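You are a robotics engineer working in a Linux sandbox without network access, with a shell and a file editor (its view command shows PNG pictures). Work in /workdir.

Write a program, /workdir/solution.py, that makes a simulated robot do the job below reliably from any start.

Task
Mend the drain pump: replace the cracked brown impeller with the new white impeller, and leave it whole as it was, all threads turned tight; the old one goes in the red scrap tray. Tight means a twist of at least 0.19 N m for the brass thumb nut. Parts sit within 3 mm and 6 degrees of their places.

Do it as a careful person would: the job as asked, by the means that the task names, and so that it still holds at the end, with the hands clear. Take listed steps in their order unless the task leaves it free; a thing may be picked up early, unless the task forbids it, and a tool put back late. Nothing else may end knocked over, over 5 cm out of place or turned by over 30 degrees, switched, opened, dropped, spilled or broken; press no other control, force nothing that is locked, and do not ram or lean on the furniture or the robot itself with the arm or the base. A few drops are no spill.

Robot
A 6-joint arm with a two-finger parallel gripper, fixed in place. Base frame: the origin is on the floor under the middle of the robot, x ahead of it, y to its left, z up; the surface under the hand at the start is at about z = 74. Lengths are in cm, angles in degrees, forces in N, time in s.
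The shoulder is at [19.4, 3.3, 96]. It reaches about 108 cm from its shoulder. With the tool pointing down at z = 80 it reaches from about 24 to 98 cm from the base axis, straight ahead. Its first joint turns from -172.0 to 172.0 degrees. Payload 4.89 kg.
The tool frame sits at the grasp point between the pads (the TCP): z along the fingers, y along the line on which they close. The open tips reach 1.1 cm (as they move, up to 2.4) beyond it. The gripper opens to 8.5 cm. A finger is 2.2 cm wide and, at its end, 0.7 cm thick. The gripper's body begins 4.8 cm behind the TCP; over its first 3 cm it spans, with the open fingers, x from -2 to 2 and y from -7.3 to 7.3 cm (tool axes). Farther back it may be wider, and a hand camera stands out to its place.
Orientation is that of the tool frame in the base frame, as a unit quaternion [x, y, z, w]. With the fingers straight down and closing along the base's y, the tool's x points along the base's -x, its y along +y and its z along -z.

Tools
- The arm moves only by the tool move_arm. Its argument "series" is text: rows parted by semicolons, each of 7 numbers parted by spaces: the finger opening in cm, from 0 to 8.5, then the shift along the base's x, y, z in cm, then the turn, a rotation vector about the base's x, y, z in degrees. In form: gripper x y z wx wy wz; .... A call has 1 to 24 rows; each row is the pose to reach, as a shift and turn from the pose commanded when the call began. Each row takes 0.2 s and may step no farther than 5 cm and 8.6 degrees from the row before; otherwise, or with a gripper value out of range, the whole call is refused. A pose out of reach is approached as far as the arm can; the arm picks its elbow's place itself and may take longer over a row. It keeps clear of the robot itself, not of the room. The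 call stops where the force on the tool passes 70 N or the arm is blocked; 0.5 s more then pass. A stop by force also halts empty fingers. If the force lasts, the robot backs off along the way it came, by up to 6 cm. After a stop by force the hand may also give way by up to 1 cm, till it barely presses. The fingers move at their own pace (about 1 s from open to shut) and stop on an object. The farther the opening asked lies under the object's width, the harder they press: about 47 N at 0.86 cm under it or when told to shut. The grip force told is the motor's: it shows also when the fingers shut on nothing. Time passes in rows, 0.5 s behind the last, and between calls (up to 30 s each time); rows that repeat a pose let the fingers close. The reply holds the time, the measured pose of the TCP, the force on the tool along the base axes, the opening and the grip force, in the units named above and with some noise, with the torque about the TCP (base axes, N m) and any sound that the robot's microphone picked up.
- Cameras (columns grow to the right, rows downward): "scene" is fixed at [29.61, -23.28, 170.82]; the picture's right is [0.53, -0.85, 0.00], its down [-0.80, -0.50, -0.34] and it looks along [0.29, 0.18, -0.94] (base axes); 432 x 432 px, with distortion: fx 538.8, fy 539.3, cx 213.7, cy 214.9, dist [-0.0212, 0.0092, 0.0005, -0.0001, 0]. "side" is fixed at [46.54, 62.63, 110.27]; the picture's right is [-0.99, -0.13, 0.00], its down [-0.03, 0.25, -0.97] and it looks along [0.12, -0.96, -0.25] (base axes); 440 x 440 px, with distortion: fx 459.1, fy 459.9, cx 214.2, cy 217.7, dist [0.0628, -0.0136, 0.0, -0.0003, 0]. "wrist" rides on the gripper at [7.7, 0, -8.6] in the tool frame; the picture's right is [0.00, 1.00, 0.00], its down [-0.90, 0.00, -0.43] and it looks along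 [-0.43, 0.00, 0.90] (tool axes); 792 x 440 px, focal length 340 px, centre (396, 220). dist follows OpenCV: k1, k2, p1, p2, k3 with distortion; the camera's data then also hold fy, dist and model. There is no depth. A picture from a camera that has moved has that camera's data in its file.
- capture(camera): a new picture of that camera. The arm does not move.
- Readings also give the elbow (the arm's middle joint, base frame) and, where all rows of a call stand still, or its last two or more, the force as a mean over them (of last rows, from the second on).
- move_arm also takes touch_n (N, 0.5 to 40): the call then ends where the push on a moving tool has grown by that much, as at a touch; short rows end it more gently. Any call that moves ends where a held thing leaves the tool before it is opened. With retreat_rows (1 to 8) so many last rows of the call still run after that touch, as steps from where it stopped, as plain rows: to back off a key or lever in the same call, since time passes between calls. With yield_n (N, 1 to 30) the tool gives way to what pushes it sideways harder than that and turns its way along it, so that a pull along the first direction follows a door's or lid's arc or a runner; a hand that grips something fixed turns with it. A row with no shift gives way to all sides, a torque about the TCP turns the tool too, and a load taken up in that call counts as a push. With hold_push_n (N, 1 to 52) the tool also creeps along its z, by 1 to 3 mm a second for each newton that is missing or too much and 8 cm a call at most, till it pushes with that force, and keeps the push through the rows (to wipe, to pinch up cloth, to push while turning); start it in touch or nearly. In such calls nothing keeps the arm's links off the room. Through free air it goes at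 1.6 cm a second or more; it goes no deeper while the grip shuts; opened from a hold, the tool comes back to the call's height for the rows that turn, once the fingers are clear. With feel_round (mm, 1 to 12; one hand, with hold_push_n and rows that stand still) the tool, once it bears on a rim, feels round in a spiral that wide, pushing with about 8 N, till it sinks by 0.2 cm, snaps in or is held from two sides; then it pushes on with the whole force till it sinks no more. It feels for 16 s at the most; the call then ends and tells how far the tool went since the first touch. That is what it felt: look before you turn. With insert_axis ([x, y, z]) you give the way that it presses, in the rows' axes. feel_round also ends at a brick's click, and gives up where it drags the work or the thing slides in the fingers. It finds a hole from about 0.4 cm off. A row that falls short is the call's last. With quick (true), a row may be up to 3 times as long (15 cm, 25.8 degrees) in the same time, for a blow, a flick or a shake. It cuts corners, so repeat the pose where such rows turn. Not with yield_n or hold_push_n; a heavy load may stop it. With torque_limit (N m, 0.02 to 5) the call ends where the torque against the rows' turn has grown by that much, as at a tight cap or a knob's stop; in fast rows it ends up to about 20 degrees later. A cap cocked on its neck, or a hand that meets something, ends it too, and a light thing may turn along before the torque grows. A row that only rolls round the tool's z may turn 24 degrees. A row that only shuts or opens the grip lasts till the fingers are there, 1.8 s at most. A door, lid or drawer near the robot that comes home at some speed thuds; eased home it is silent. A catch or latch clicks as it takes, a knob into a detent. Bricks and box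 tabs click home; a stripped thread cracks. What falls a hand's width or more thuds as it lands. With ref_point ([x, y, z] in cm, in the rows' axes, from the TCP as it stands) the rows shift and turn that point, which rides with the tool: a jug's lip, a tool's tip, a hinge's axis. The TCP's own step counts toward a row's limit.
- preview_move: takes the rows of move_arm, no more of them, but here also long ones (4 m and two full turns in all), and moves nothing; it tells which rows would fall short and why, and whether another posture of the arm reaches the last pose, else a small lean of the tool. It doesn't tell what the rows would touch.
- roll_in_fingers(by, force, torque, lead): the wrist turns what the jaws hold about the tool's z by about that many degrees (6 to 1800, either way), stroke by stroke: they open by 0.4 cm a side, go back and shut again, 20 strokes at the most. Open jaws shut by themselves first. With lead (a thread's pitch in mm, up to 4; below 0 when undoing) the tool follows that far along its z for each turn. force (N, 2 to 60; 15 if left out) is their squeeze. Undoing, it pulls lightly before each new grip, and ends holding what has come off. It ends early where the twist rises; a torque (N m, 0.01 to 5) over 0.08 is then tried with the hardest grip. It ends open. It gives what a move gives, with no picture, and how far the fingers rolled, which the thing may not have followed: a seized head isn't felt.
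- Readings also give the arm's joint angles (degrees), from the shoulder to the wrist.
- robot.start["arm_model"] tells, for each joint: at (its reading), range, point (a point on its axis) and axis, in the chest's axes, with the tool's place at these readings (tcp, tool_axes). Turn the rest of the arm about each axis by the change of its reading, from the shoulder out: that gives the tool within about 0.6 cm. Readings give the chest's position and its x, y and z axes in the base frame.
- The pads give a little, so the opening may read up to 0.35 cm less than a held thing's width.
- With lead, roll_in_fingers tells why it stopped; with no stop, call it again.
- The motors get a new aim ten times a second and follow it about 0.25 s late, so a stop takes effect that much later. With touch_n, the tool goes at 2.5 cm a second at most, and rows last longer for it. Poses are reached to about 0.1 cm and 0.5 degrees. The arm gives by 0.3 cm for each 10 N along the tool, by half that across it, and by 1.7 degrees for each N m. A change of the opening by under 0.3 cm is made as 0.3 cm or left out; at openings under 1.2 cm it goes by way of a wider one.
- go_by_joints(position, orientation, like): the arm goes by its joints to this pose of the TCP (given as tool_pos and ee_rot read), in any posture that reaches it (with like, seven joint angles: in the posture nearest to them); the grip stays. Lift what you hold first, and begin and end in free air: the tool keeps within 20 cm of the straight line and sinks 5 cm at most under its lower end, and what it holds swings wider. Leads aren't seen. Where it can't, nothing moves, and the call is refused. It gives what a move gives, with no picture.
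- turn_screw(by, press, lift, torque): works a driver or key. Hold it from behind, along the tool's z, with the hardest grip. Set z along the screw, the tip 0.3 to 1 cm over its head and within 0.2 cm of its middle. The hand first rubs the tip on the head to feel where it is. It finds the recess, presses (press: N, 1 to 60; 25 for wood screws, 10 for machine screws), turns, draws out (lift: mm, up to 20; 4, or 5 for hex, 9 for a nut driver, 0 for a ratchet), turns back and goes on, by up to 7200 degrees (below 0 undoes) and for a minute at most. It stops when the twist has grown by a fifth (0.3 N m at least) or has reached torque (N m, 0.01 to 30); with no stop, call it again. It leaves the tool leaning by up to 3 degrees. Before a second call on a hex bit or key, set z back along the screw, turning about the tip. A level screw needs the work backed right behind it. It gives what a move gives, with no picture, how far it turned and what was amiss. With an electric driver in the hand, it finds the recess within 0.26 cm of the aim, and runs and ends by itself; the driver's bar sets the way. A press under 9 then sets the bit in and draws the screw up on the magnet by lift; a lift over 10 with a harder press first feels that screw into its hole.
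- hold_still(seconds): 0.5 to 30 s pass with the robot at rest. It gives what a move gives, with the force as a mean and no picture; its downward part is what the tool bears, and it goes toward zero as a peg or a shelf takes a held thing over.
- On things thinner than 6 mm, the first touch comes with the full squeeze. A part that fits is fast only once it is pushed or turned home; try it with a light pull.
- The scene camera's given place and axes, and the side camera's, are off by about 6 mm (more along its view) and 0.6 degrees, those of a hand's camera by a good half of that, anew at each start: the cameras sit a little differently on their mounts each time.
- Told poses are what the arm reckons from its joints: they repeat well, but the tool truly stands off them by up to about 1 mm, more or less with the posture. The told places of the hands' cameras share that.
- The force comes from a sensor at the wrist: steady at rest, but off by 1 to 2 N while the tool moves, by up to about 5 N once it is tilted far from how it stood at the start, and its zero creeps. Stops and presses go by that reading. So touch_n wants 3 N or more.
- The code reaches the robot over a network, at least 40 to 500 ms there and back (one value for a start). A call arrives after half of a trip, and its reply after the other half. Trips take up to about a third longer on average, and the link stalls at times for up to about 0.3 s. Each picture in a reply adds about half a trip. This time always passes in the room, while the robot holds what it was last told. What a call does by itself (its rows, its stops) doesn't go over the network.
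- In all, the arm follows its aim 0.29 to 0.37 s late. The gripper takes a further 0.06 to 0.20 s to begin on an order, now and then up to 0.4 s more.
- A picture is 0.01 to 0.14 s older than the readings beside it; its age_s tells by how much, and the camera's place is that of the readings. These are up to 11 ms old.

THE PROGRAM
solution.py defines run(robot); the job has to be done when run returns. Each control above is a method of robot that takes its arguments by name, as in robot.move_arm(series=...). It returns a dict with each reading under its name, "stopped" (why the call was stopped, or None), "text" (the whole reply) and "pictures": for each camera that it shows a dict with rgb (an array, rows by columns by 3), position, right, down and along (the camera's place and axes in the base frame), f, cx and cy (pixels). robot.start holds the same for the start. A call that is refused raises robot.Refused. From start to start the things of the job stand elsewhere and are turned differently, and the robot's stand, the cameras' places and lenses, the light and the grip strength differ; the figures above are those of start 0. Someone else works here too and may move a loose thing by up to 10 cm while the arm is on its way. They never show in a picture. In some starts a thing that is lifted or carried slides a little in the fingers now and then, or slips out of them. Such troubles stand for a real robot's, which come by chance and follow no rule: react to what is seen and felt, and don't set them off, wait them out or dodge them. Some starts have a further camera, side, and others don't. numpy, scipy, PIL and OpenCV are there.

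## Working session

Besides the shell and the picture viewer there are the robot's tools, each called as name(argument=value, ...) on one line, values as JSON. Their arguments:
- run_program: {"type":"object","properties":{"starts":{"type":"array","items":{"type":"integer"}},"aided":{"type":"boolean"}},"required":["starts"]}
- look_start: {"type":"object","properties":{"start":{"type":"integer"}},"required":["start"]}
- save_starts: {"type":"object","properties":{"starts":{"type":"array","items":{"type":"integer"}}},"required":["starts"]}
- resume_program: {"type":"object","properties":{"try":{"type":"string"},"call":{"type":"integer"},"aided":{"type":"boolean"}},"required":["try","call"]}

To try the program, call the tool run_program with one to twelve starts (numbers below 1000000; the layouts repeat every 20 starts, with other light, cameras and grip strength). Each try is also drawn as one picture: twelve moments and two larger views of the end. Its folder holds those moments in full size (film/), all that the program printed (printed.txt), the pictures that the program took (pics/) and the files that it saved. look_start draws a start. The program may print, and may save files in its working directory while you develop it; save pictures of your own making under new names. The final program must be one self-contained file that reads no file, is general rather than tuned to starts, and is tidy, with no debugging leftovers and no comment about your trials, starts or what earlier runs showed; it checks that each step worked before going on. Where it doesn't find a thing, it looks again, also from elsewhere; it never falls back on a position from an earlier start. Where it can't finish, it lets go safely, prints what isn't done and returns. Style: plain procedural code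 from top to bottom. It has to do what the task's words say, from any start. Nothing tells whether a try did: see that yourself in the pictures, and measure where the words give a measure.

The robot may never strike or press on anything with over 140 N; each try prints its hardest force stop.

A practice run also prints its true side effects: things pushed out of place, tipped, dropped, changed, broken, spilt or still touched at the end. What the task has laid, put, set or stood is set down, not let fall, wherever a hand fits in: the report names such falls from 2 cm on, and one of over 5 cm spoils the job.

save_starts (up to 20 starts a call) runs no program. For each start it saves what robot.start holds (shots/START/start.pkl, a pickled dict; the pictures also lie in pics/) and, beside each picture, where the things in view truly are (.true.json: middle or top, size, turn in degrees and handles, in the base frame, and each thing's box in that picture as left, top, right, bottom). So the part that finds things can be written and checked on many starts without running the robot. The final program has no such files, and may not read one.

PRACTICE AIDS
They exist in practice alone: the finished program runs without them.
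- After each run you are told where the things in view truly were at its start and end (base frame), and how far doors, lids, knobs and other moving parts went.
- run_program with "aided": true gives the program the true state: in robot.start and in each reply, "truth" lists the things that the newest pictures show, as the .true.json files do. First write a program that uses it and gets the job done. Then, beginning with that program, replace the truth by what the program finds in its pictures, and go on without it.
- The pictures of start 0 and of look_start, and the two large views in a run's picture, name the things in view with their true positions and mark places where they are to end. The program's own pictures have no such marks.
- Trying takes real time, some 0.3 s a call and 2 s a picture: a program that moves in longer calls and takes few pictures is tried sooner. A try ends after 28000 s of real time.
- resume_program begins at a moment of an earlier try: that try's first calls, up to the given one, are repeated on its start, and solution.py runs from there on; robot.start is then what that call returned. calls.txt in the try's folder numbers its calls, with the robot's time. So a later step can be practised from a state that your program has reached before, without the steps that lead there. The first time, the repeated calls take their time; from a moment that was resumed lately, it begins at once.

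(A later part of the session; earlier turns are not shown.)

View /tmp/a.png

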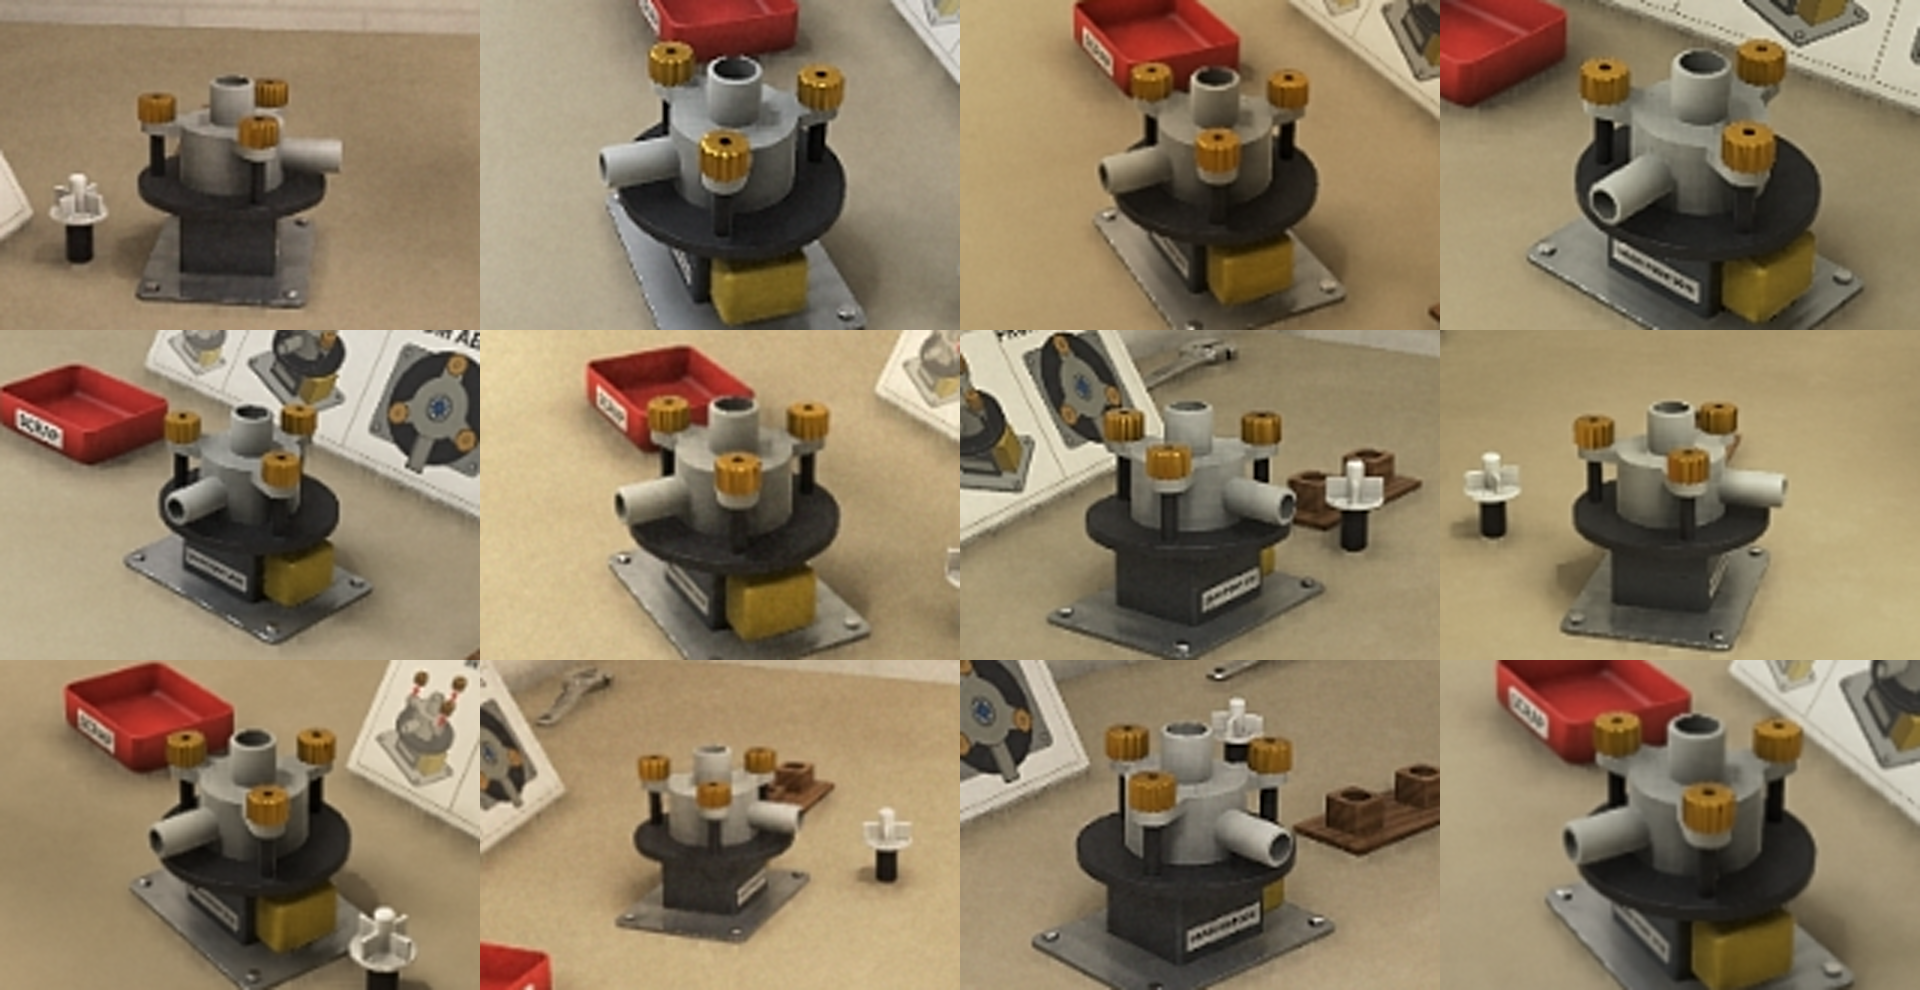

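```bash
cd /workdir; mkdir -p dev; cat > dev/base.py <<'E'
import numpy as np, cv2, pickle
from scipy.spatial.transform import Rotation as Rot
DOWN = Rot.from_quat([0,1,0,0])
S = {}
def ori(yaw, pitch=0, roll=0):
    return Rot.from_euler('z',yaw,degrees=True)*Rot.from_euler('y',pitch,degrees=True)*Rot.from_euler('x',roll,degrees=True)*DOWN
def init(robot):
    S['robot']=robot; S['r']=robot.start; S['g']=min(8.5,robot.start['finger_gap']); sync(); S['n']=0
def sync():
    S['p']=np.array(S['r']['tool_pos'],float); S['R']=Rot.from_quat(S['r']['ee_rot'])
def show(tag):
    r=S['r']; print(tag,'t',r['time'],'p',r['tool_pos'],'F',r['force'],'M',r['moment'],'gap',r['finger_gap'],'gf',r['gripper_force'],'stop',r['stopped'],'j',r['joint angles'])
def move(p=None,R=None,g=None,step=4.0,turn=8.0,hold=0,**kw):
    p=S['p'] if p is None else np.array(p,float); R=S['R'] if R is None else R
    if g is not None: S['g']=g
    d=p-S['p']; w=(R*S['R'].inv()).as_rotvec(degrees=True)
    n=max(1,int(np.ceil(max(np.linalg.norm(d)/step,np.linalg.norm(w)/turn))))
    fr=[(i+1)/n for i in range(n)]+[1]*hold
    f0=0
    for k in range(0,len(fr),24):
        part=fr[k:k+24]
        rows=['%.2f %.3f %.3f %.3f %.3f %.3f %.3f'%(S['g'],*(d*(f-f0)),*(w*(f-f0))) for f in part]
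        S['r']=S['robot'].move_arm(series='; '.join(rows),**kw)
        f0=part[-1]
        if S['r']['stopped']:
            sync(); return S['r']
    S['p']=p; S['R']=R
    return S['r']
def snap(name,cam='wrist'):
    r=S['robot'].capture(camera=cam)
    pic=r['pictures'][cam]
    pickle.dump(dict(pic=pic,r={k:v for k,v in S['r'].items() if k!='pictures'},truth=r.get('truth')),open(name+'.pkl','wb'))
    cv2.imwrite(name+'.png',pic['rgb'][:,:,::-1])
    S['truth']=r.get('truth')
    return pic
def things(tr):
    if isinstance(tr,dict): tr=tr.get('things',tr)
    return tr
E
cat > dev/e1.py <<'E'
def run(robot):
    init(robot)
    print(robot.start['truth'])
    T=things(robot.start['truth'])
    c=np.array([55.5,-25.0]); 
    move([50,-25,108],ori(0)); show('a'); print(S['r']['text'], S['r']['pictures'].keys())
    snap('v1')
    move([60,-26,100],ori(0,-45)); show('b'); snap('sheet')
    move([58,-25,102],ori(0)); snap('v2')
    move([56,-25,92],ori(0)); snap('v3')
    move([60,-25,92],ori(0)); snap('v4')
    move([60,-25,100],ori(0),g=0,hold=5); show('shut'); snap('v5')
    move(g=2.6,hold=5); snap('v6')
    move([60,-48,100],ori(0),g=8.5); 
    move([60,-48,84],ori(0),g=8.5); snap('v7')
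    move([60,-48,100],ori(0),g=8.5); 
    print(robot.preview_move(series='8.5 37 72 -20 0 0 0')['text'])
E
cat dev/base.py dev/e1.py > solution.py
```

```text
(no output)
```

run_program(starts=[0], aided=true)

```text
start 0: the program ran to its end; ended at 20 s after 19 calls; force stops 0; side effects: none; picture: runs/002_start0/film.png
truly, at the start (base frame, cm): new white impeller middle [65.9, -23.8, 77.0], turned -25.0 degrees; blue lint strainer middle [55.5, -25.0, 81.7], turned -90.0 degrees; grey pump housing middle [54.9, -25.0, 83.4], turned -90.0 degrees; brass thumb nut middle [60.6, -25.0, 84.8], turned -90.0 degrees; brass thumb nut middle [53.4, -20.4, 84.8], turned -90.0 degrees; brass thumb nut middle [53.4, -29.6, 84.8], turned -90.0 degrees; cracked brown impeller middle [55.5, -25.0, 79.8], turned -90.0 degrees; scrap top [63.5, 2.0, 74.4], turned -90.0 degrees; wooden impeller stand middle [59.5, -48.7, 75.4], turned -90.0 degrees
truly, at the end (base frame, cm): new white impeller middle [65.9, -23.8, 77.0], turned -25.0 degrees; blue lint strainer middle [55.5, -25.0, 81.7], turned -90.0 degrees; grey pump housing middle [54.9, -25.0, 83.4], turned -90.0 degrees; brass thumb nut middle [60.6, -25.0, 84.8], turned -90.0 degrees; brass thumb nut middle [53.4, -20.4, 84.8], turned -90.0 degrees; brass thumb nut middle [53.4, -29.6, 84.8], turned -90.0 degrees; cracked brown impeller middle [55.5, -25.0, 79.8], turned -90.0 degrees; scrap top [63.5, 2.0, 74.4], turned -90.0 degrees; wooden impeller stand middle [59.5, -48.7, 75.4], turned -90.0 degrees
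[{'name': 'new white impeller', 'centre': [65.9, -23.8, 77.0], 'size': [4.0, 4.0, 6.1], 'yaw': -25.0, 'tilt': 0, 'foot_top_z': [74.0, 80.1]}, {'name': 'blue lint strainer', 'centre': [55.5, -25.0, 81.7], 'size': [5.3, 5.3, 3.4], 'yaw': -90.0, 'tilt': 0, 'foot_top_z': [80.0, 83.4]}, {'name': 'grey pump housing', 'centre': [54.9, -25.0, 83.4], 'size': [11.4, 13.5, 6.8], 'yaw': -90.0, 'tilt': 0, 'foot_top_z': [80.0, 86.8]}, {'name': 'brass thumb nut', 'centre': [60.6, -25.0, 84.8], 'size': [2.6, 2.6, 1.6], 'yaw': -90.0, 'tilt': 0, 'foot_top_z': [84.0, 85.6]}, {'name': 'brass thumb nut', 'centre': [53.4, -20.4, 84.8], 'size': [2.6, 2.6, 1.6], 'yaw': -90.0, 'tilt': 0, 'foot_top_z': [84.0, 85.6]}, {'name': 'brass thumb nut', 'centre': [53.4, -29.6, 84.8], 'size': [2.6, 2.6, 1.6], 'yaw': -90.0, 'tilt': 0, 'foot_top_z': [84.0, 85.6]}, {'name': 'cracked brown impeller', 'centre': [55.5, -25.0, 79.8], 'size': [4.0, 4.0, 6.1], 'yaw': -90.0, 'tilt': 0, 'foot_top_z': [76.8, 82.9]}, {'name': 'scrap', 'top': [63.5, 2.0, 74.4], 'size': [12.4, 9.4], 'yaw': -90.0}, {'name': 'wooden impeller stand', 'centre': [59.5, -48.7, 75.4], 'size': [13.5, 6.0, 2.8], 'yaw': -90.0, 'tilt': 0, 'foot_top_z': [74.0, 76.8]}]
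a t 2.3 p [50.0, -24.94, 107.99] F [0.0, -0.5, 0.0] M [0.08, 0.0, 0.0] gap 8.53 gf 0.0 stop None j [-44.8, 0.2, 0.0, 99.0, 99.1, 90.2, -44.9]
time: 2.3
tool_pos: [50.0, -24.94, 107.99]
ee_rot: [-0.001, 1.0, 0.0, -0.002]
force: [0.0, -0.5, 0.0]
moment: [0.08, 0.0, 0.0]
finger_gap: 8.53
gripper_force: 0.0
joint angles: [-44.8, 0.2, 0.0, 99.0, 99.1, 90.2, -44.9]
elbow: [6.6, 0.4, 138.5]
joints allow a turn about the tool's z of: [220.0, -130.0]
chest position: [0.0, 0.0, 96.01]
chest axes: [[1.0, 0.0001, 0.0], [-0.0001, 1.0, 0.0], [0.0, 0.0, 1.0]] dict_keys([])
b t 4.5 p [60.0, -25.98, 100.03] F [-2.5, 0.0, -1.6] M [0.01, -0.39, -0.16] gap 8.53 gf 0.1 stop None j [-52.3, 7.3, 0.0, 124.6, 163.2, 56.2, -42.6]
shut t 11.9 p [59.99, -24.98, 99.99] F [-0.2, 0.2, -0.5] M [-0.01, -0.03, -0.01] gap 0.0 gf 37.7 stop None j [-37.9, 14.7, 0.0, 94.6, 109.6, 90.0, -37.9]
would fall short: row 1 (row 1: joint 3 at its end (1 is at the shoulder); short by 2.6 cm and 0.0 degrees; no clear posture reaches the last pose from here; it does with the tool turned by [21.0, -21.0, 0.0] degrees about the base axes)
```

```bash
cd /workdir; ls -R runs/002_start0 | head -60; cat > dev/mm.py <<'E'
import sys,cv2,numpy as np
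# usage: mm.py cols scale [crop l,t,r,b] files
a=sys.argv[1:]; cols=int(a[0]); sc=float(a[1]); a=a[2:]; crop=None
if ',' in a[0]: crop=[int(x) for x in a[0].split(',')]; a=a[1:]
ims=[]
for f in a:
    im=cv2.imread(f)
    if crop: im=im[crop[1]:crop[3],crop[0]:crop[2]]
    im=cv2.resize(im,None,fx=sc,fy=sc,interpolation=cv2.INTER_CUBIC if sc>1 else cv2.INTER_AREA)
    cv2.putText(im,'/'.join(f.split('/')[-3:])[-34:],(4,14),0,0.45,(0,255,0),1)
    ims.append(im)
H=max(i.shape[0] for i in ims); W=max(i.shape[1] for i in ims)
ims=[np.pad(i,((0,H-i.shape[0]),(0,W-i.shape[1]),(0,0))) for i in ims]
while len(ims)%cols: ims.append(np.zeros_like(ims[0]))
cv2.imwrite('/tmp/a.png',np.vstack([np.hstack(ims[r:r+cols]) for r in range(0,len(ims),cols)]))
E
cd runs/002_start0; python3 ../../dev/mm.py 2 1.1 $(find . -name 'v?.png' | sort) $(find . -name sheet.png)
```

```text
runs/002_start0:
calls.txt
film
film.png
pics
printed.txt
sheet.pkl
sheet.png
solution.py
v1.pkl
v1.png
v2.pkl
v2.png
v3.pkl
v3.png
v4.pkl
v4.png
v5.pkl
v5.png
v6.pkl
v6.png
v7.pkl
v7.png

runs/002_start0/film:
00_0s.png
01_0s.png
02_7s.png
03_7s.png
04_7s.png
05_12s.png
06_12s.png
07_18s.png
08_18s.png
09_18s.png
10_20s.png
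11_20s.png

runs/002_start0/pics:
000_scene.json
000_scene.png
000_side.json
000_side.png
000_wrist.json
000_wrist.png
002_wrist.json
002_wrist.png
004_wrist.json
004_wrist.png
007_wrist.json
007_wrist.png
009_wrist.json
009_wrist.png
011_wrist.json
011_wrist.png
014_wrist.json
014_wrist.png
016_wrist.json
016_wrist.png
020_wrist.json
```

View /tmp/a.png

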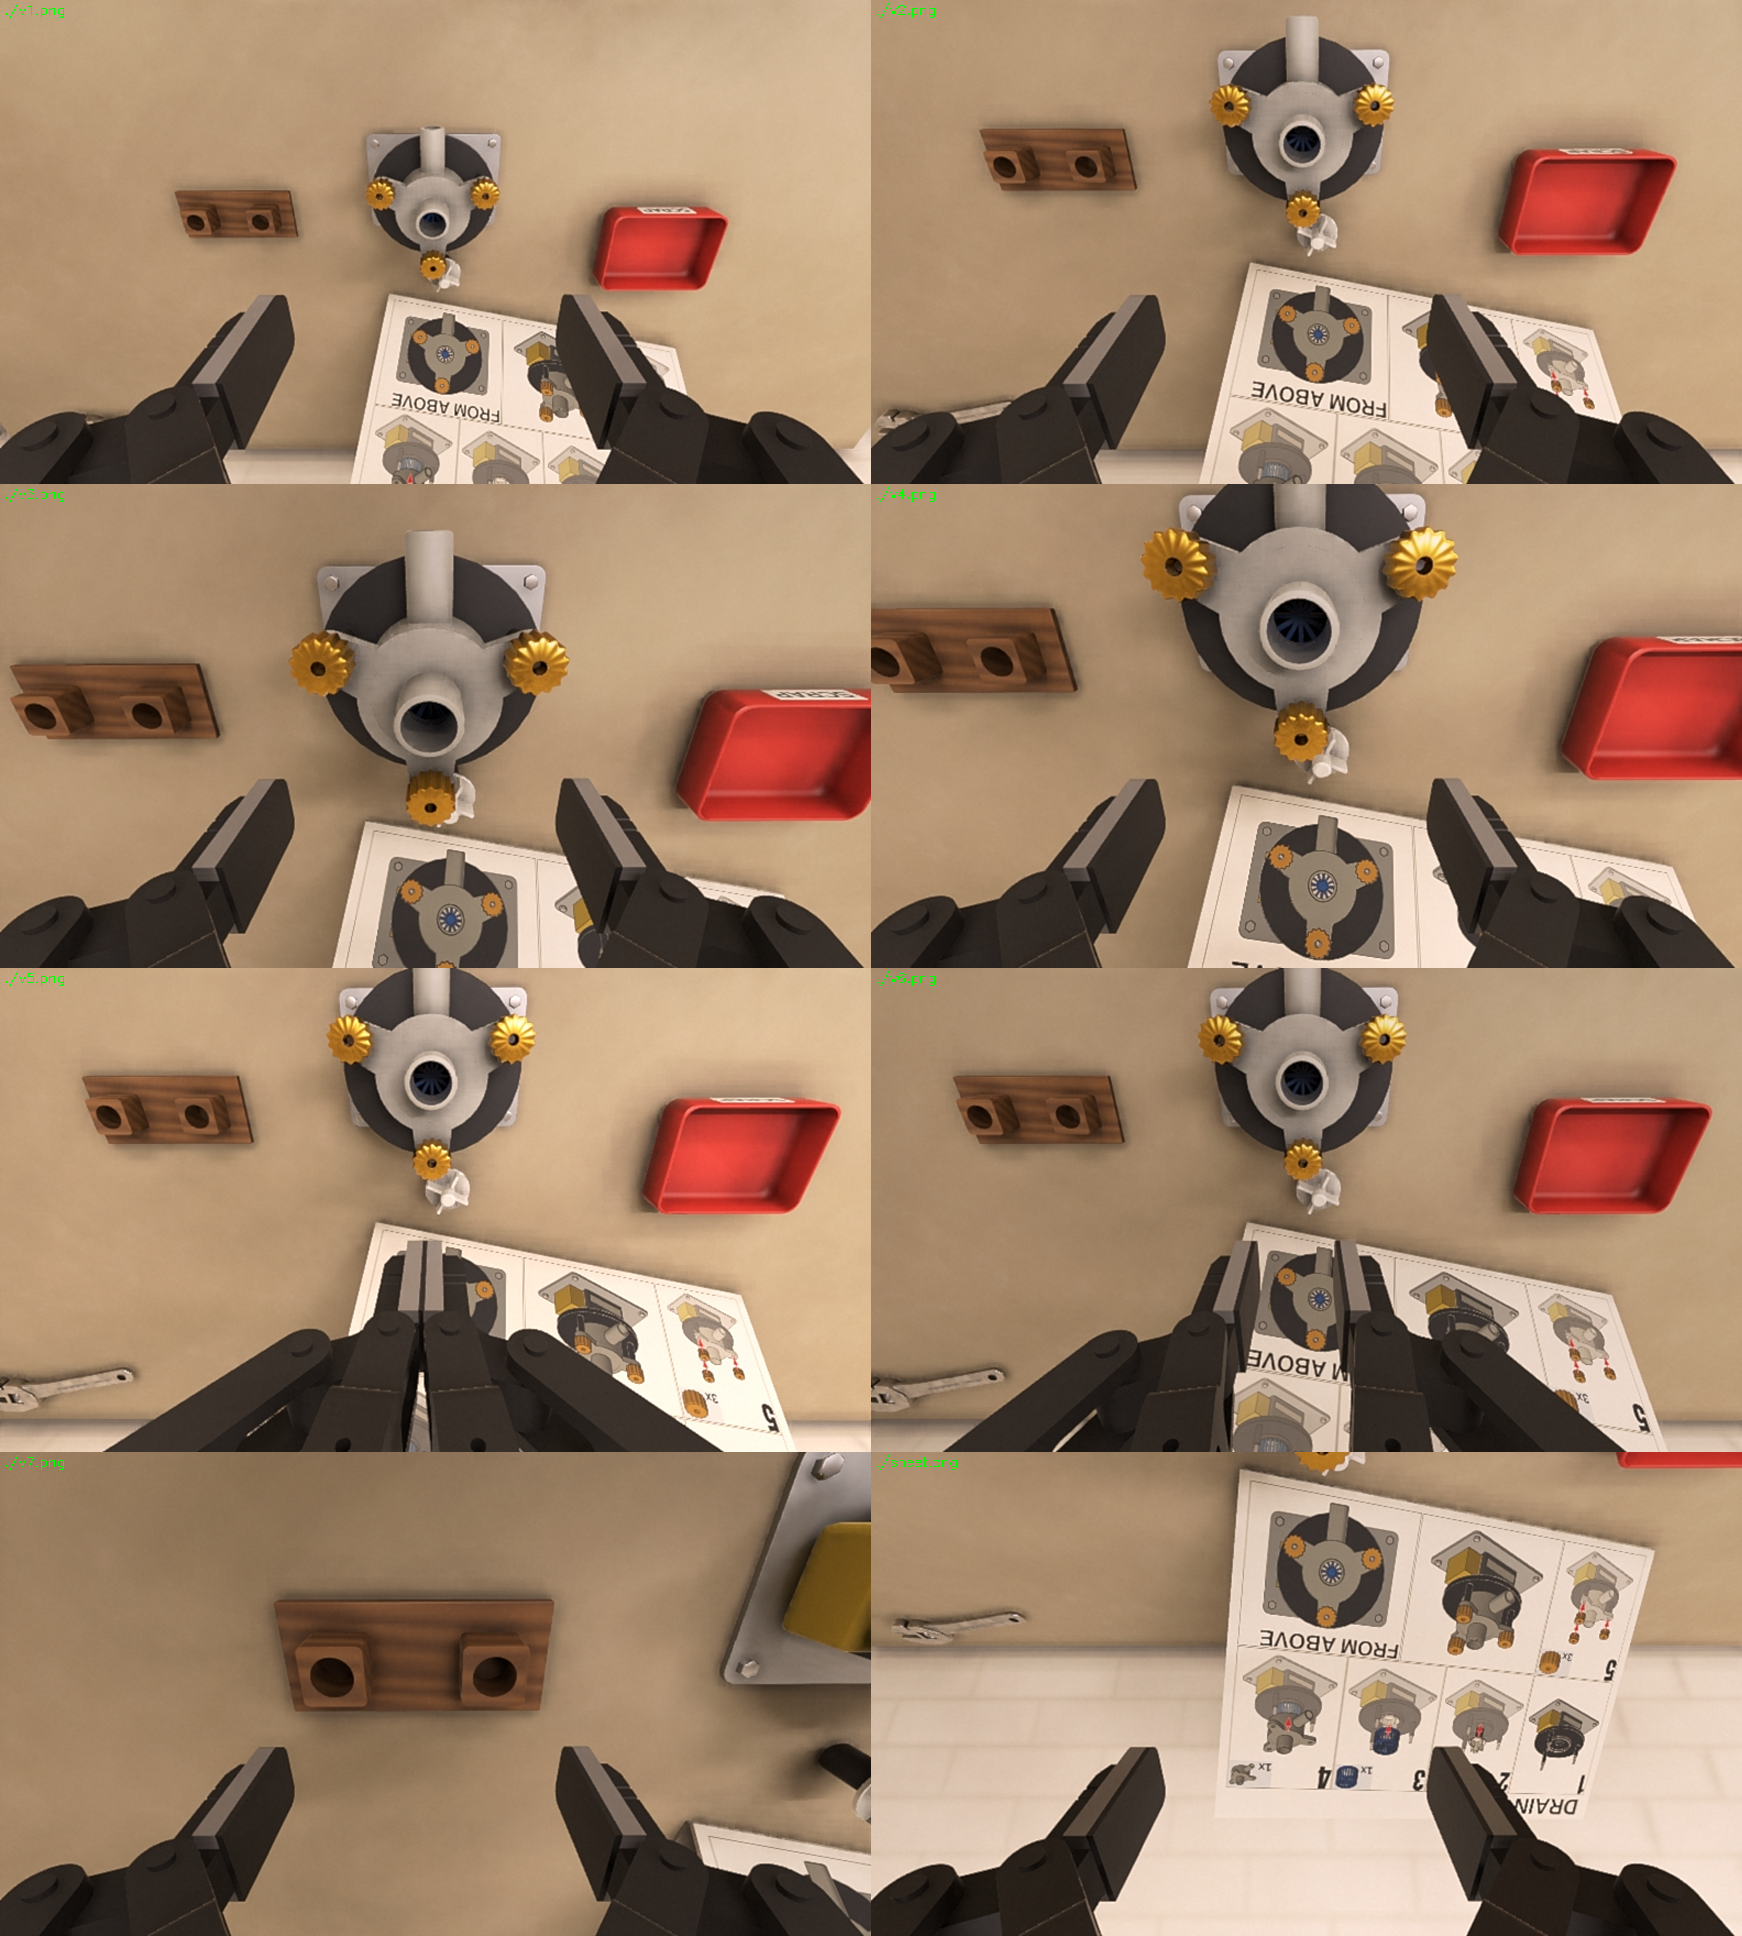

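```bash
cd /workdir/runs/002_start0; python3 -c "
import cv2
im=cv2.imread('sheet.png')[0:340,300:730][::-1,::-1]
cv2.imwrite('/tmp/a.png',cv2.resize(im,None,fx=3.5,fy=3.5,interpolation=cv2.INTER_CUBIC))"; cat calls.txt | cut -c1-200
```

```text
1 2.3 s move_arm
2 2.4 s capture
3 4.5 s move_arm
4 4.6 s capture
5 6.6 s move_arm
6 6.8 s capture
7 8.2 s move_arm
8 8.3 s capture
9 9.4 s move_arm
10 9.6 s capture
11 11.9 s move_arm
12 12.0 s capture
13 14.4 s move_arm
14 14.6 s capture
15 16.8 s move_arm
16 18.3 s move_arm
17 18.5 s capture
18 20.1 s move_arm
19 20.2 s preview_move
```

View /tmp/a.png

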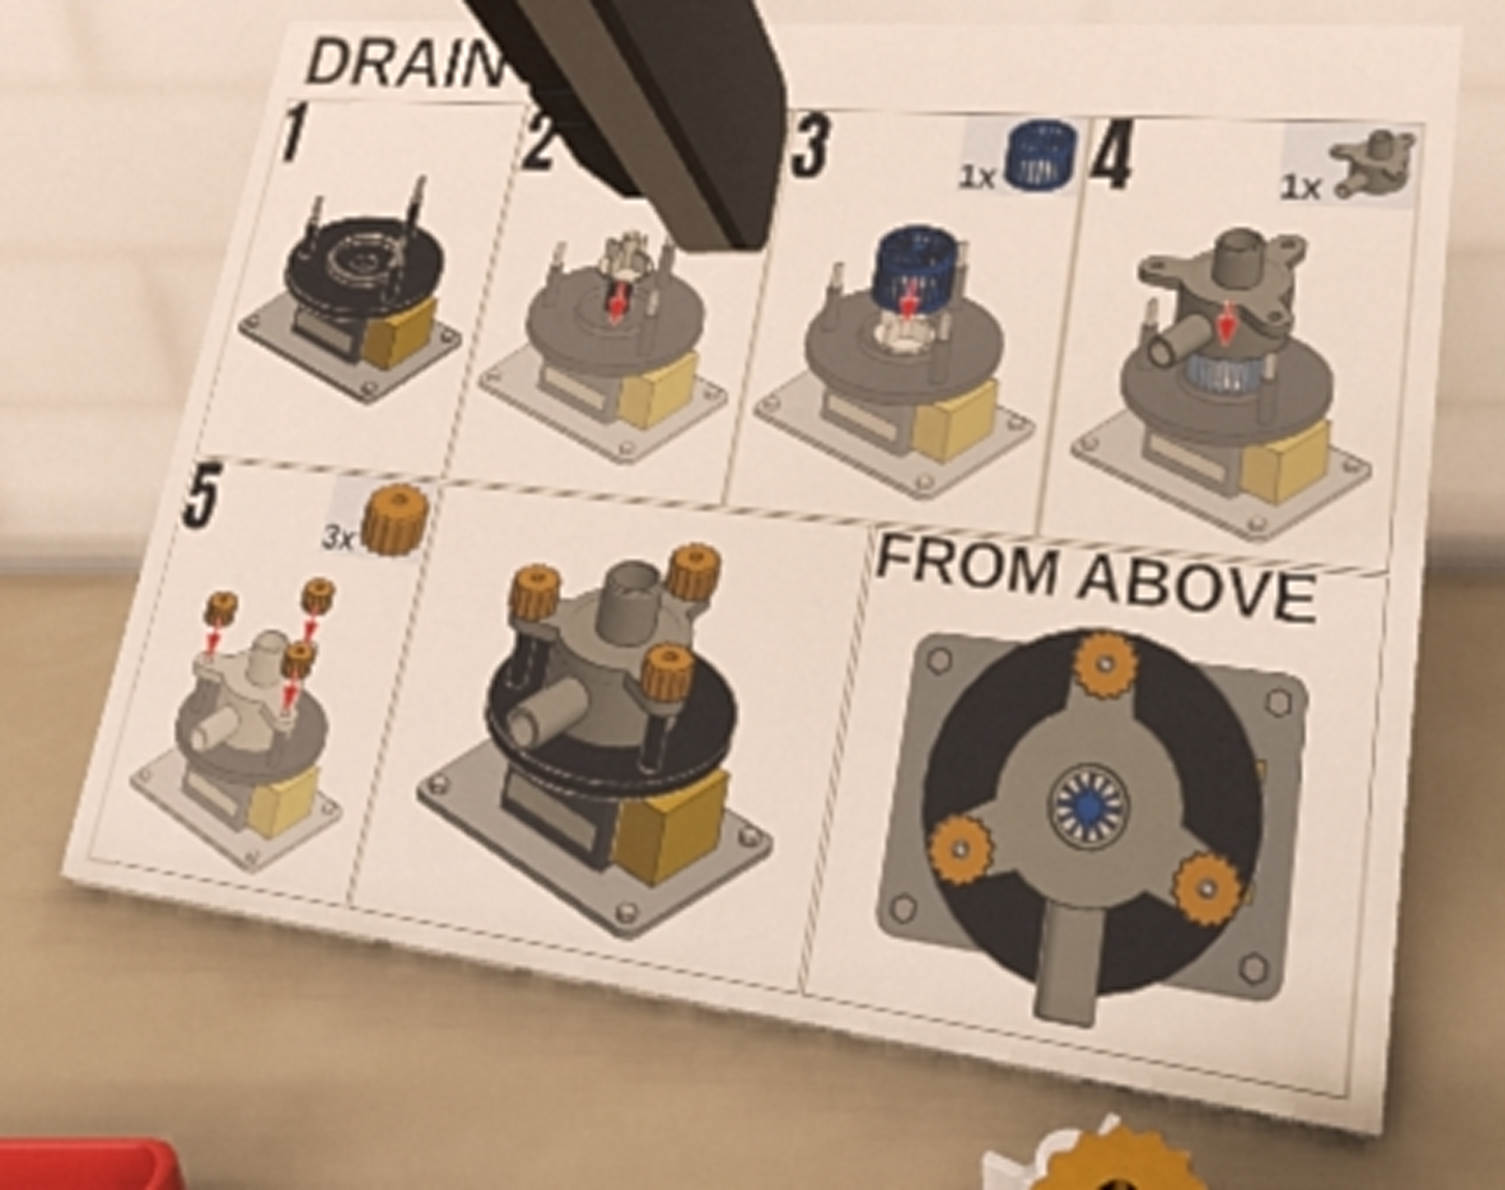

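```bash
cd /workdir; cat > dev/e2.py <<'E'
def roll(**kw):
    S['r']=S['robot'].roll_in_fingers(**kw); print(kw, S['r']['text'].replace('\n',' | ')); print([k for k in S['r']]); sync()
def run(robot):
    init(robot)
    c=np.array([55.5,-25.0])
    n=c+[5.1,0]
    move([50,-25,105],ori(0),g=4.0)
    move([*n,92],ori(0)); 
    move([*n,86.7],touch_n=6); show('down'); snap('a1')
    move(g=1.8,hold=4); show('grip'); snap('a2')
    roll(by=-720,lead=-1,force=30,torque=1.0); snap('a3')
    roll(by=-1800,lead=-1,force=15); snap('a4')
    show('x')
    snap('a5','side')
E
cat dev/base.py dev/e2.py > solution.py
```

```text
(no output)
```

run_program(starts=[0], aided=true)

```text
start 0: the program ran to its end; ended at 151 s after 11 calls; force stops 0; side effects: none; picture: runs/003_start0/film.png
truly, at the start (base frame, cm): new white impeller middle [65.9, -23.8, 77.0], turned -25.0 degrees; blue lint strainer middle [55.5, -25.0, 81.7], turned -90.0 degrees; grey pump housing middle [54.9, -25.0, 83.4], turned -90.0 degrees; brass thumb nut middle [60.6, -25.0, 84.8], turned -90.0 degrees; brass thumb nut middle [53.4, -20.4, 84.8], turned -90.0 degrees; brass thumb nut middle [53.4, -29.6, 84.8], turned -90.0 degrees; cracked brown impeller middle [55.5, -25.0, 79.8], turned -90.0 degrees; scrap top [63.5, 2.0, 74.4], turned -90.0 degrees; wooden impeller stand middle [59.5, -48.7, 75.4], turned -90.0 degrees
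truly, at the end (base frame, cm): new white impeller middle [65.9, -23.8, 77.0], turned -25.0 degrees; grey pump housing middle [54.9, -25.0, 83.4], turned -90.0 degrees; brass thumb nut middle [60.6, -25.0, 85.2], turned 20.0 degrees; brass thumb nut middle [53.4, -20.4, 84.8], turned -90.0 degrees; brass thumb nut middle [53.4, -29.6, 84.8], turned -90.0 degrees; scrap top [63.5, 2.0, 74.4], turned -90.0 degrees; wooden impeller stand middle [59.5, -48.7, 75.4], turned -90.0 degrees; leaflet middle [85.0, -12.7, 87.3], turned -103.0 degrees; red scrap tray middle [63.5, 2.0, 75.7], turned -90.0 degrees
down t 8.6 p [60.63, -25.02, 86.69] F [-0.2, 0.4, -0.7] M [-0.05, -0.02, -0.01] gap 4.03 gf 0.1 stop None j [-37.5, 24.2, 0.0, 103.3, 127.6, 89.9, -37.6]
grip t 11.2 p [60.65, -24.92, 86.69] F [1.3, 3.7, -0.6] M [-0.06, -0.05, -0.01] gap 2.6 gf 36.4 stop None j [-37.5, 24.2, 0.0, 103.3, 127.6, 89.8, -37.6]
{'by': -720, 'lead': -1, 'force': 30, 'torque': 1.0} time: 79.3 | tool_pos: [60.57, -24.95, 86.83] | ee_rot: [0.002, 1.0, 0.005, 0.003] | force: [0.1, 0.1, -0.2] | mean force: [0.02, 0.0, -0.44] | moment: [0.0, 0.01, -0.01] | finger_gap: 3.88 | gripper_force: 0.1 | joint angles: [-37.7, 24.0, 0.0, 103.4, 127.3, 89.3, -37.5] | elbow: [20.1, -10.0, 134.79] | chest position: [0.0, 0.0, 96.01] | chest axes: [[1.0, 0.0, 0.0], [0.0, 1.0, 0.0], [0.0, 0.0, 1.0]] | fingers rolled: -720.0 | strokes: 6
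['stopped', 'text', 'time', 'tool_pos', 'ee_rot', 'force', 'mean force', 'moment', 'finger_gap', 'gripper_force', 'joint angles', 'elbow', 'chest position', 'chest axes', 'fingers rolled', 'strokes', 'truth', 'pictures']
{'by': -1800, 'lead': -1, 'force': 15} time: 150.3 | tool_pos: [60.61, -24.93, 87.1] | ee_rot: [0.817, -0.576, -0.005, -0.002] | force: [0.1, -0.4, -0.7] | mean force: [0.29, -0.41, -0.81] | moment: [0.06, 0.02, -0.02] | finger_gap: 3.88 | gripper_force: 0.0 | joint angles: [-37.5, 24.0, 0.0, 102.7, 126.1, 89.8, -147.1] | elbow: [20.1, -10.0, 134.79] | chest position: [0.0, 0.0, 96.01] | chest axes: [[1.0, 0.0, 0.0], [0.0, 1.0, 0.0], [0.0, 0.0, 1.0]] | fingers rolled: -830.0 | strokes: 6
['stopped', 'text', 'time', 'tool_pos', 'ee_rot', 'force', 'mean force', 'moment', 'finger_gap', 'gripper_force', 'joint angles', 'elbow', 'chest position', 'chest axes', 'fingers rolled', 'strokes', 'truth', 'pictures']
x t 150.3 p [60.61, -24.93, 87.1] F [0.1, -0.4, -0.7] M [0.06, 0.02, -0.02] gap 3.88 gf 0.0 stop None j [-37.5, 24.0, 0.0, 102.7, 126.1, 89.8, -147.1]
```

```bash
cd /workdir; cat runs/003_start0/calls.txt; cat > dev/e2.py <<'E'
def roll(**kw):
    S['r']=S['robot'].roll_in_fingers(**kw); print(kw, S['r']['text'].replace('\n',' | ')); sync()
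def tr(key):
    print('   ',[(t['name'][:9],t.get('centre'),t['yaw'],t.get('tilt')) for t in S['truth'] if key in t['name']])
def run(robot):
    init(robot)
    for i in range(4):
        roll(by=-1800,lead=-1,force=15); snap('a%d'%i); tr('nut')
        if S['r']['gripper_force']>3: break
    S['g']=1.8
    move(S['p']+[0,0,3]); show('up'); snap('b'); tr('nut')
    snap('a5','side')
E
cat dev/base.py dev/e2.py > solution.py
```

```text
1 3.0 s move_arm
2 4.8 s move_arm
3 8.6 s move_arm
4 8.7 s capture
5 11.2 s move_arm
6 11.3 s capture
7 79.3 s roll_in_fingers
8 79.4 s capture
9 150.3 s roll_in_fingers
10 150.4 s capture
11 150.6 s capture
```

resume_program(try="003_start0", call=9, aided=true)

```text
start 0: the program ran to its end; ended at 244 s after 7 calls; force stops 0; side effects: dp nut0 is still touched; picture: runs/004_start0/film.png
truly, at the start (base frame, cm): new white impeller middle [65.9, -23.8, 77.0], turned -25.0 degrees; blue lint strainer middle [55.5, -25.0, 81.7], turned -90.0 degrees; grey pump housing middle [54.9, -25.0, 83.4], turned -90.0 degrees; brass thumb nut middle [60.6, -25.0, 84.8], turned -90.0 degrees; brass thumb nut middle [53.4, -20.4, 84.8], turned -90.0 degrees; brass thumb nut middle [53.4, -29.6, 84.8], turned -90.0 degrees; cracked brown impeller middle [55.5, -25.0, 79.8], turned -90.0 degrees; scrap top [63.5, 2.0, 74.4], turned -90.0 degrees; wooden impeller stand middle [59.5, -48.7, 75.4], turned -90.0 degrees
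truly, at the end (base frame, cm): new white impeller middle [65.9, -23.8, 77.0], turned -25.0 degrees; grey pump housing middle [54.9, -25.0, 83.4], turned -90.0 degrees; brass thumb nut middle [60.6, -25.0, 89.0], turned 177.0 degrees; brass thumb nut middle [53.4, -20.4, 84.8], turned -90.0 degrees; brass thumb nut middle [53.4, -29.6, 84.8], turned -90.0 degrees; scrap top [63.5, 2.0, 74.4], turned -90.0 degrees; leaflet middle [85.0, -12.7, 87.3], turned -103.0 degrees; wooden impeller stand middle [59.5, -48.7, 75.4], turned -90.0 degrees; red scrap tray middle [63.5, 2.0, 75.7], turned -90.0 degrees
{'by': -1800, 'lead': -1, 'force': 15} time: 214.5 | tool_pos: [60.59, -24.9, 87.36] | ee_rot: [0.816, -0.578, -0.006, 0.004] | force: [0.4, -0.5, -0.2] | mean force: [0.25, -0.32, -0.14] | moment: [0.07, 0.06, 0.0] | finger_gap: 3.88 | gripper_force: 0.1 | joint angles: [-37.2, 23.9, 0.0, 102.3, 125.6, 90.6, -146.6] | elbow: [20.09, -9.9, 134.89] | chest position: [0.0, 0.0, 96.01] | chest axes: [[1.0, 0.0, 0.0], [0.0, 1.0, 0.0], [0.0, 0.0, 1.0]] | fingers rolled: -720.0 | strokes: 5
    [('brass thu', [60.6, -25.0, 85.4], 20.0, 0), ('brass thu', [53.4, -20.4, 84.8], -90.0, 0), ('brass thu', [53.4, -29.6, 84.8], -90.0, 0)]
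{'by': -1800, 'lead': -1, 'force': 15} time: 241.6 | tool_pos: [60.61, -24.91, 87.92] | ee_rot: [0.818, -0.575, -0.006, 0.007] | force: [0.2, -0.2, -1.7] | moment: [0.03, 0.04, -0.01] | finger_gap: 2.39 | gripper_force: 46.7 | joint angles: [-37.1, 23.5, 0.0, 102.0, 124.8, 90.8, -146.9] | elbow: [19.91, -9.61, 135.0] | chest position: [0.0, 0.0, 96.01] | chest axes: [[1.0, 0.0, 0.0], [0.0, 1.0, 0.0], [0.0, 0.0, 1.0]] | fingers rolled: -181.0 | strokes: 3 | stopped: it has come off its thread and is still held
    [('brass thu', [60.6, -25.0, 85.9], 177.0, 1), ('brass thu', [53.4, -20.4, 84.8], -90.0, 0), ('brass thu', [53.4, -29.6, 84.8], -90.0, 0)]
up t 243.4 p [60.61, -24.91, 90.97] F [0.1, -0.5, -1.4] M [0.07, 0.02, -0.01] gap 2.39 gf 28.7 stop None j [-37.1, 21.2, 0.0, 100.1, 120.6, 90.8, -146.9]
    [('brass thu', [60.6, -25.0, 89.0], 177.0, 1), ('brass thu', [53.4, -20.4, 84.8], -90.0, 0), ('brass thu', [53.4, -29.6, 84.8], -90.0, 0)]
```

```bash
cd /workdir; cat runs/004_start0/calls.txt; cat > dev/e3.py <<'E'
def roll(**kw):
    S['r']=S['robot'].roll_in_fingers(**kw); r=S['r']; print('roll',r['time'],r['tool_pos'],r['ee_rot'],r['fingers rolled'],r['strokes'],r['finger_gap'],r['stopped']); sync()
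def tr(key):
    print('   ',[(t['name'][:9],t.get('centre'),t['yaw'],t.get('tilt')) for t in S['truth'] if key in t['name']])
def run(robot):
    init(robot)
    c=np.array([55.5,-25.0])
    nuts=[c+5.1*np.array([np.cos(a),np.sin(a)]) for a in np.radians([0,115,-115])]
    park=[(40,-10),(40,-4),(40,2)]
    S['g']=1.6
    for k in range(3):
        if k:
            move([*nuts[k],92],ori(0),g=4); move([*nuts[k],86.7],touch_n=6)
            for i in range(6):
                roll(by=-1800,lead=-1,force=15,torque=1.0 if i==0 else 0.5)
                if S['r']['gripper_force']>3: break
            S['g']=1.6
        move([*nuts[k],92]); move([*park[k],92],ori(0)); snap('h%d'%k); move([*park[k],78]); move([*park[k],76],touch_n=4); show('set')
        move(g=4.5,hold=3); move([*park[k],92]); snap('p%d'%k); tr('nut')
    move([*c,95],ori(0),g=5); snap('s1'); snap('s1s','side')
    move([*c,87.0],touch_n=6); move(g=1.5,hold=4); show('housing grip'); snap('s2')
    move([*c,95],step=1); show('housing up'); snap('s3'); snap('s3s','side'); tr('hous'); tr('stra')
    move([48,-8,95]);  move([48,-8,83]); move([48,-8,80],touch_n=4); show('set'); move(g=5,hold=3); move([48,-8,95]); snap('s4'); tr('hous')
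    move([*c,95],g=7); snap('s5'); move([c[0]+5,c[1],92]); snap('s6'); snap('s6s','side')
E
cat dev/base.py dev/e3.py > solution.py
```

```text
1 3.0 s move_arm
2 4.8 s move_arm
3 8.6 s move_arm
4 8.7 s capture
5 11.2 s move_arm
6 11.3 s capture
7 79.3 s roll_in_fingers
8 79.4 s capture
9 150.3 s roll_in_fingers
10 214.5 s roll_in_fingers
11 214.6 s capture
12 241.6 s roll_in_fingers
13 241.7 s capture
14 243.4 s move_arm
15 243.6 s capture
16 243.8 s capture
```

resume_program(try="004_start0", call=14, aided=true)

```text
start 0: the program ran to its end; ended at 798 s after 55 calls; force stops 0; side effects: none; picture: runs/005_start0/film.png
truly, at the start (base frame, cm): new white impeller middle [65.9, -23.8, 77.0], turned -25.0 degrees; blue lint strainer middle [55.5, -25.0, 81.7], turned -90.0 degrees; grey pump housing middle [54.9, -25.0, 83.4], turned -90.0 degrees; brass thumb nut middle [60.6, -25.0, 84.8], turned -90.0 degrees; brass thumb nut middle [53.4, -20.4, 84.8], turned -90.0 degrees; brass thumb nut middle [53.4, -29.6, 84.8], turned -90.0 degrees; cracked brown impeller middle [55.5, -25.0, 79.8], turned -90.0 degrees; scrap top [63.5, 2.0, 74.4], turned -90.0 degrees; wooden impeller stand middle [59.5, -48.7, 75.4], turned -90.0 degrees
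truly, at the end (base frame, cm): new white impeller middle [65.9, -23.8, 77.0], turned -25.0 degrees; blue lint strainer middle [55.5, -25.0, 81.7], turned -90.0 degrees; grey pump housing middle [47.4, -8.0, 77.4], turned -90.0 degrees; brass thumb nut middle [40.0, -10.1, 74.8], turned -130.0 degrees; brass thumb nut middle [40.0, -4.0, 74.8], turned -97.0 degrees; brass thumb nut middle [40.1, 2.0, 74.8], turned -143.0 degrees; cracked brown impeller middle [55.5, -25.0, 79.8], turned -90.0 degrees; scrap top [63.5, 2.0, 74.4], turned -90.0 degrees; leaflet middle [85.0, -12.7, 87.3], turned -103.0 degrees; wooden impeller stand middle [59.5, -48.7, 75.4], turned -90.0 degrees; red scrap tray middle [63.5, 2.0, 75.7], turned -90.0 degrees
tool got j [-38.5, 11.6, 0.0, 147.1, 158.7, 90.2, -38.4]
    [('brass thu', [40.0, -10.1, 74.8], -129.0, 0), ('brass thu', [53.4, -20.4, 84.8], -90.0, 0), ('brass thu', [53.4, -29.6, 84.8], -90.0, 0)]
roll 378.3 [53.37, -20.31, 86.89] [0.82, -0.573, -0.01, 0.003] -830.0 6 3.88 None
roll 441.9 [53.35, -20.33, 87.06] [0.82, -0.573, -0.003, 0.003] -720.0 5 3.88 None
roll 503.0 [53.32, -20.31, 87.75] [0.818, -0.576, 0.001, -0.001] -720.0 5 2.57 it has come off its thread and is still held
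set t 511.1 p [39.98, -4.0, 76.64] F [0.2, -0.1, 0.7] M [0.04, -0.01, 0.02] gap 2.57 gf 46.9 stop stopped in row 1: the force on the tool changed by as much as was asked; the commanded pose now lies on the row's line, as far along as the tool got j [-29.7, 11.0, 0.0, 149.0, 160.1, 90.1, -29.8]
    [('brass thu', [40.0, -10.1, 74.8], -129.0, 0), ('brass thu', [40.0, -4.0, 74.8], -97.0, 0), ('brass thu', [53.4, -29.6, 84.8], -90.0, 0)]
roll 589.6 [53.33, -29.5, 87.02] [0.821, -0.571, -0.002, 0.0] -830.0 6 3.88 None
roll 653.6 [53.34, -29.55, 87.38] [0.769, -0.639, -0.001, 0.005] -710.0 5 3.88 None
roll 718.1 [53.37, -29.56, 87.68] [0.82, -0.573, 0.005, -0.002] -730.0 5 3.88 None
roll 761.7 [53.29, -29.59, 88.25] [0.845, -0.534, 0.007, -0.004] -351.0 5 2.57 it has come off its thread and is still held
set t 769.7 p [39.98, 1.98, 77.13] F [0.6, 0.8, -0.5] M [-0.13, 0.04, 0.0] gap 2.57 gf 46.5 stop stopped in row 1: the force on the tool changed by as much as was asked; the commanded pose now lies on the row's line, as far along as the tool got j [-19.9, 9.6, 0.0, 149.0, 158.5, 89.9, -19.8]
    [('brass thu', [40.0, -10.1, 74.8], -129.0, 0), ('brass thu', [40.0, -4.0, 74.8], -97.0, 0), ('brass thu', [40.1, 2.0, 74.8], -143.0, 0)]
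housing grip t 783.1 p [55.5, -25.0, 87.04] F [0.1, 0.5, 0.2] M [-0.05, 0.02, 0.0] gap 3.01 gf 47.3 stop None j [-40.8, 18.7, 0.0, 111.0, 129.8, 90.0, -40.7]
housing up t 785.6 p [55.47, -24.95, 95.0] F [0.3, 0.1, -1.7] M [-0.01, 0.04, -0.02] gap 3.01 gf 46.5 stop None j [-40.8, 12.3, 0.0, 105.5, 118.0, 90.0, -40.7]
    [('grey pump', [54.9, -25.1, 91.4], -90.0, 0)]
    [('blue lint', [55.5, -25.0, 81.7], -90.0, 0)]
set t 791.1 p [47.97, -7.95, 81.04] F [-0.2, 1.2, 1.6] M [-0.12, 0.02, 0.0] gap 3.01 gf 46.0 stop stopped in row 1: the force on the tool changed by as much as was asked; the commanded pose now lies on the row's line, as far along as the tool got j [-29.0, 11.5, 0.0, 134.3, 146.0, 90.1, -28.9]
    [('grey pump', [47.4, -8.0, 77.4], -90.0, 0)]
```

```bash
cd /workdir/runs/005_start0; python3 ../../dev/mm.py 2 1.0 h0.png p2.png s2.png s3.png s4.png s5.png s6.png s3s.png; tail -5 calls.txt
```

```text
65 796.6 s move_arm
66 796.7 s capture
67 797.9 s move_arm
68 798.0 s capture
69 798.2 s capture
```

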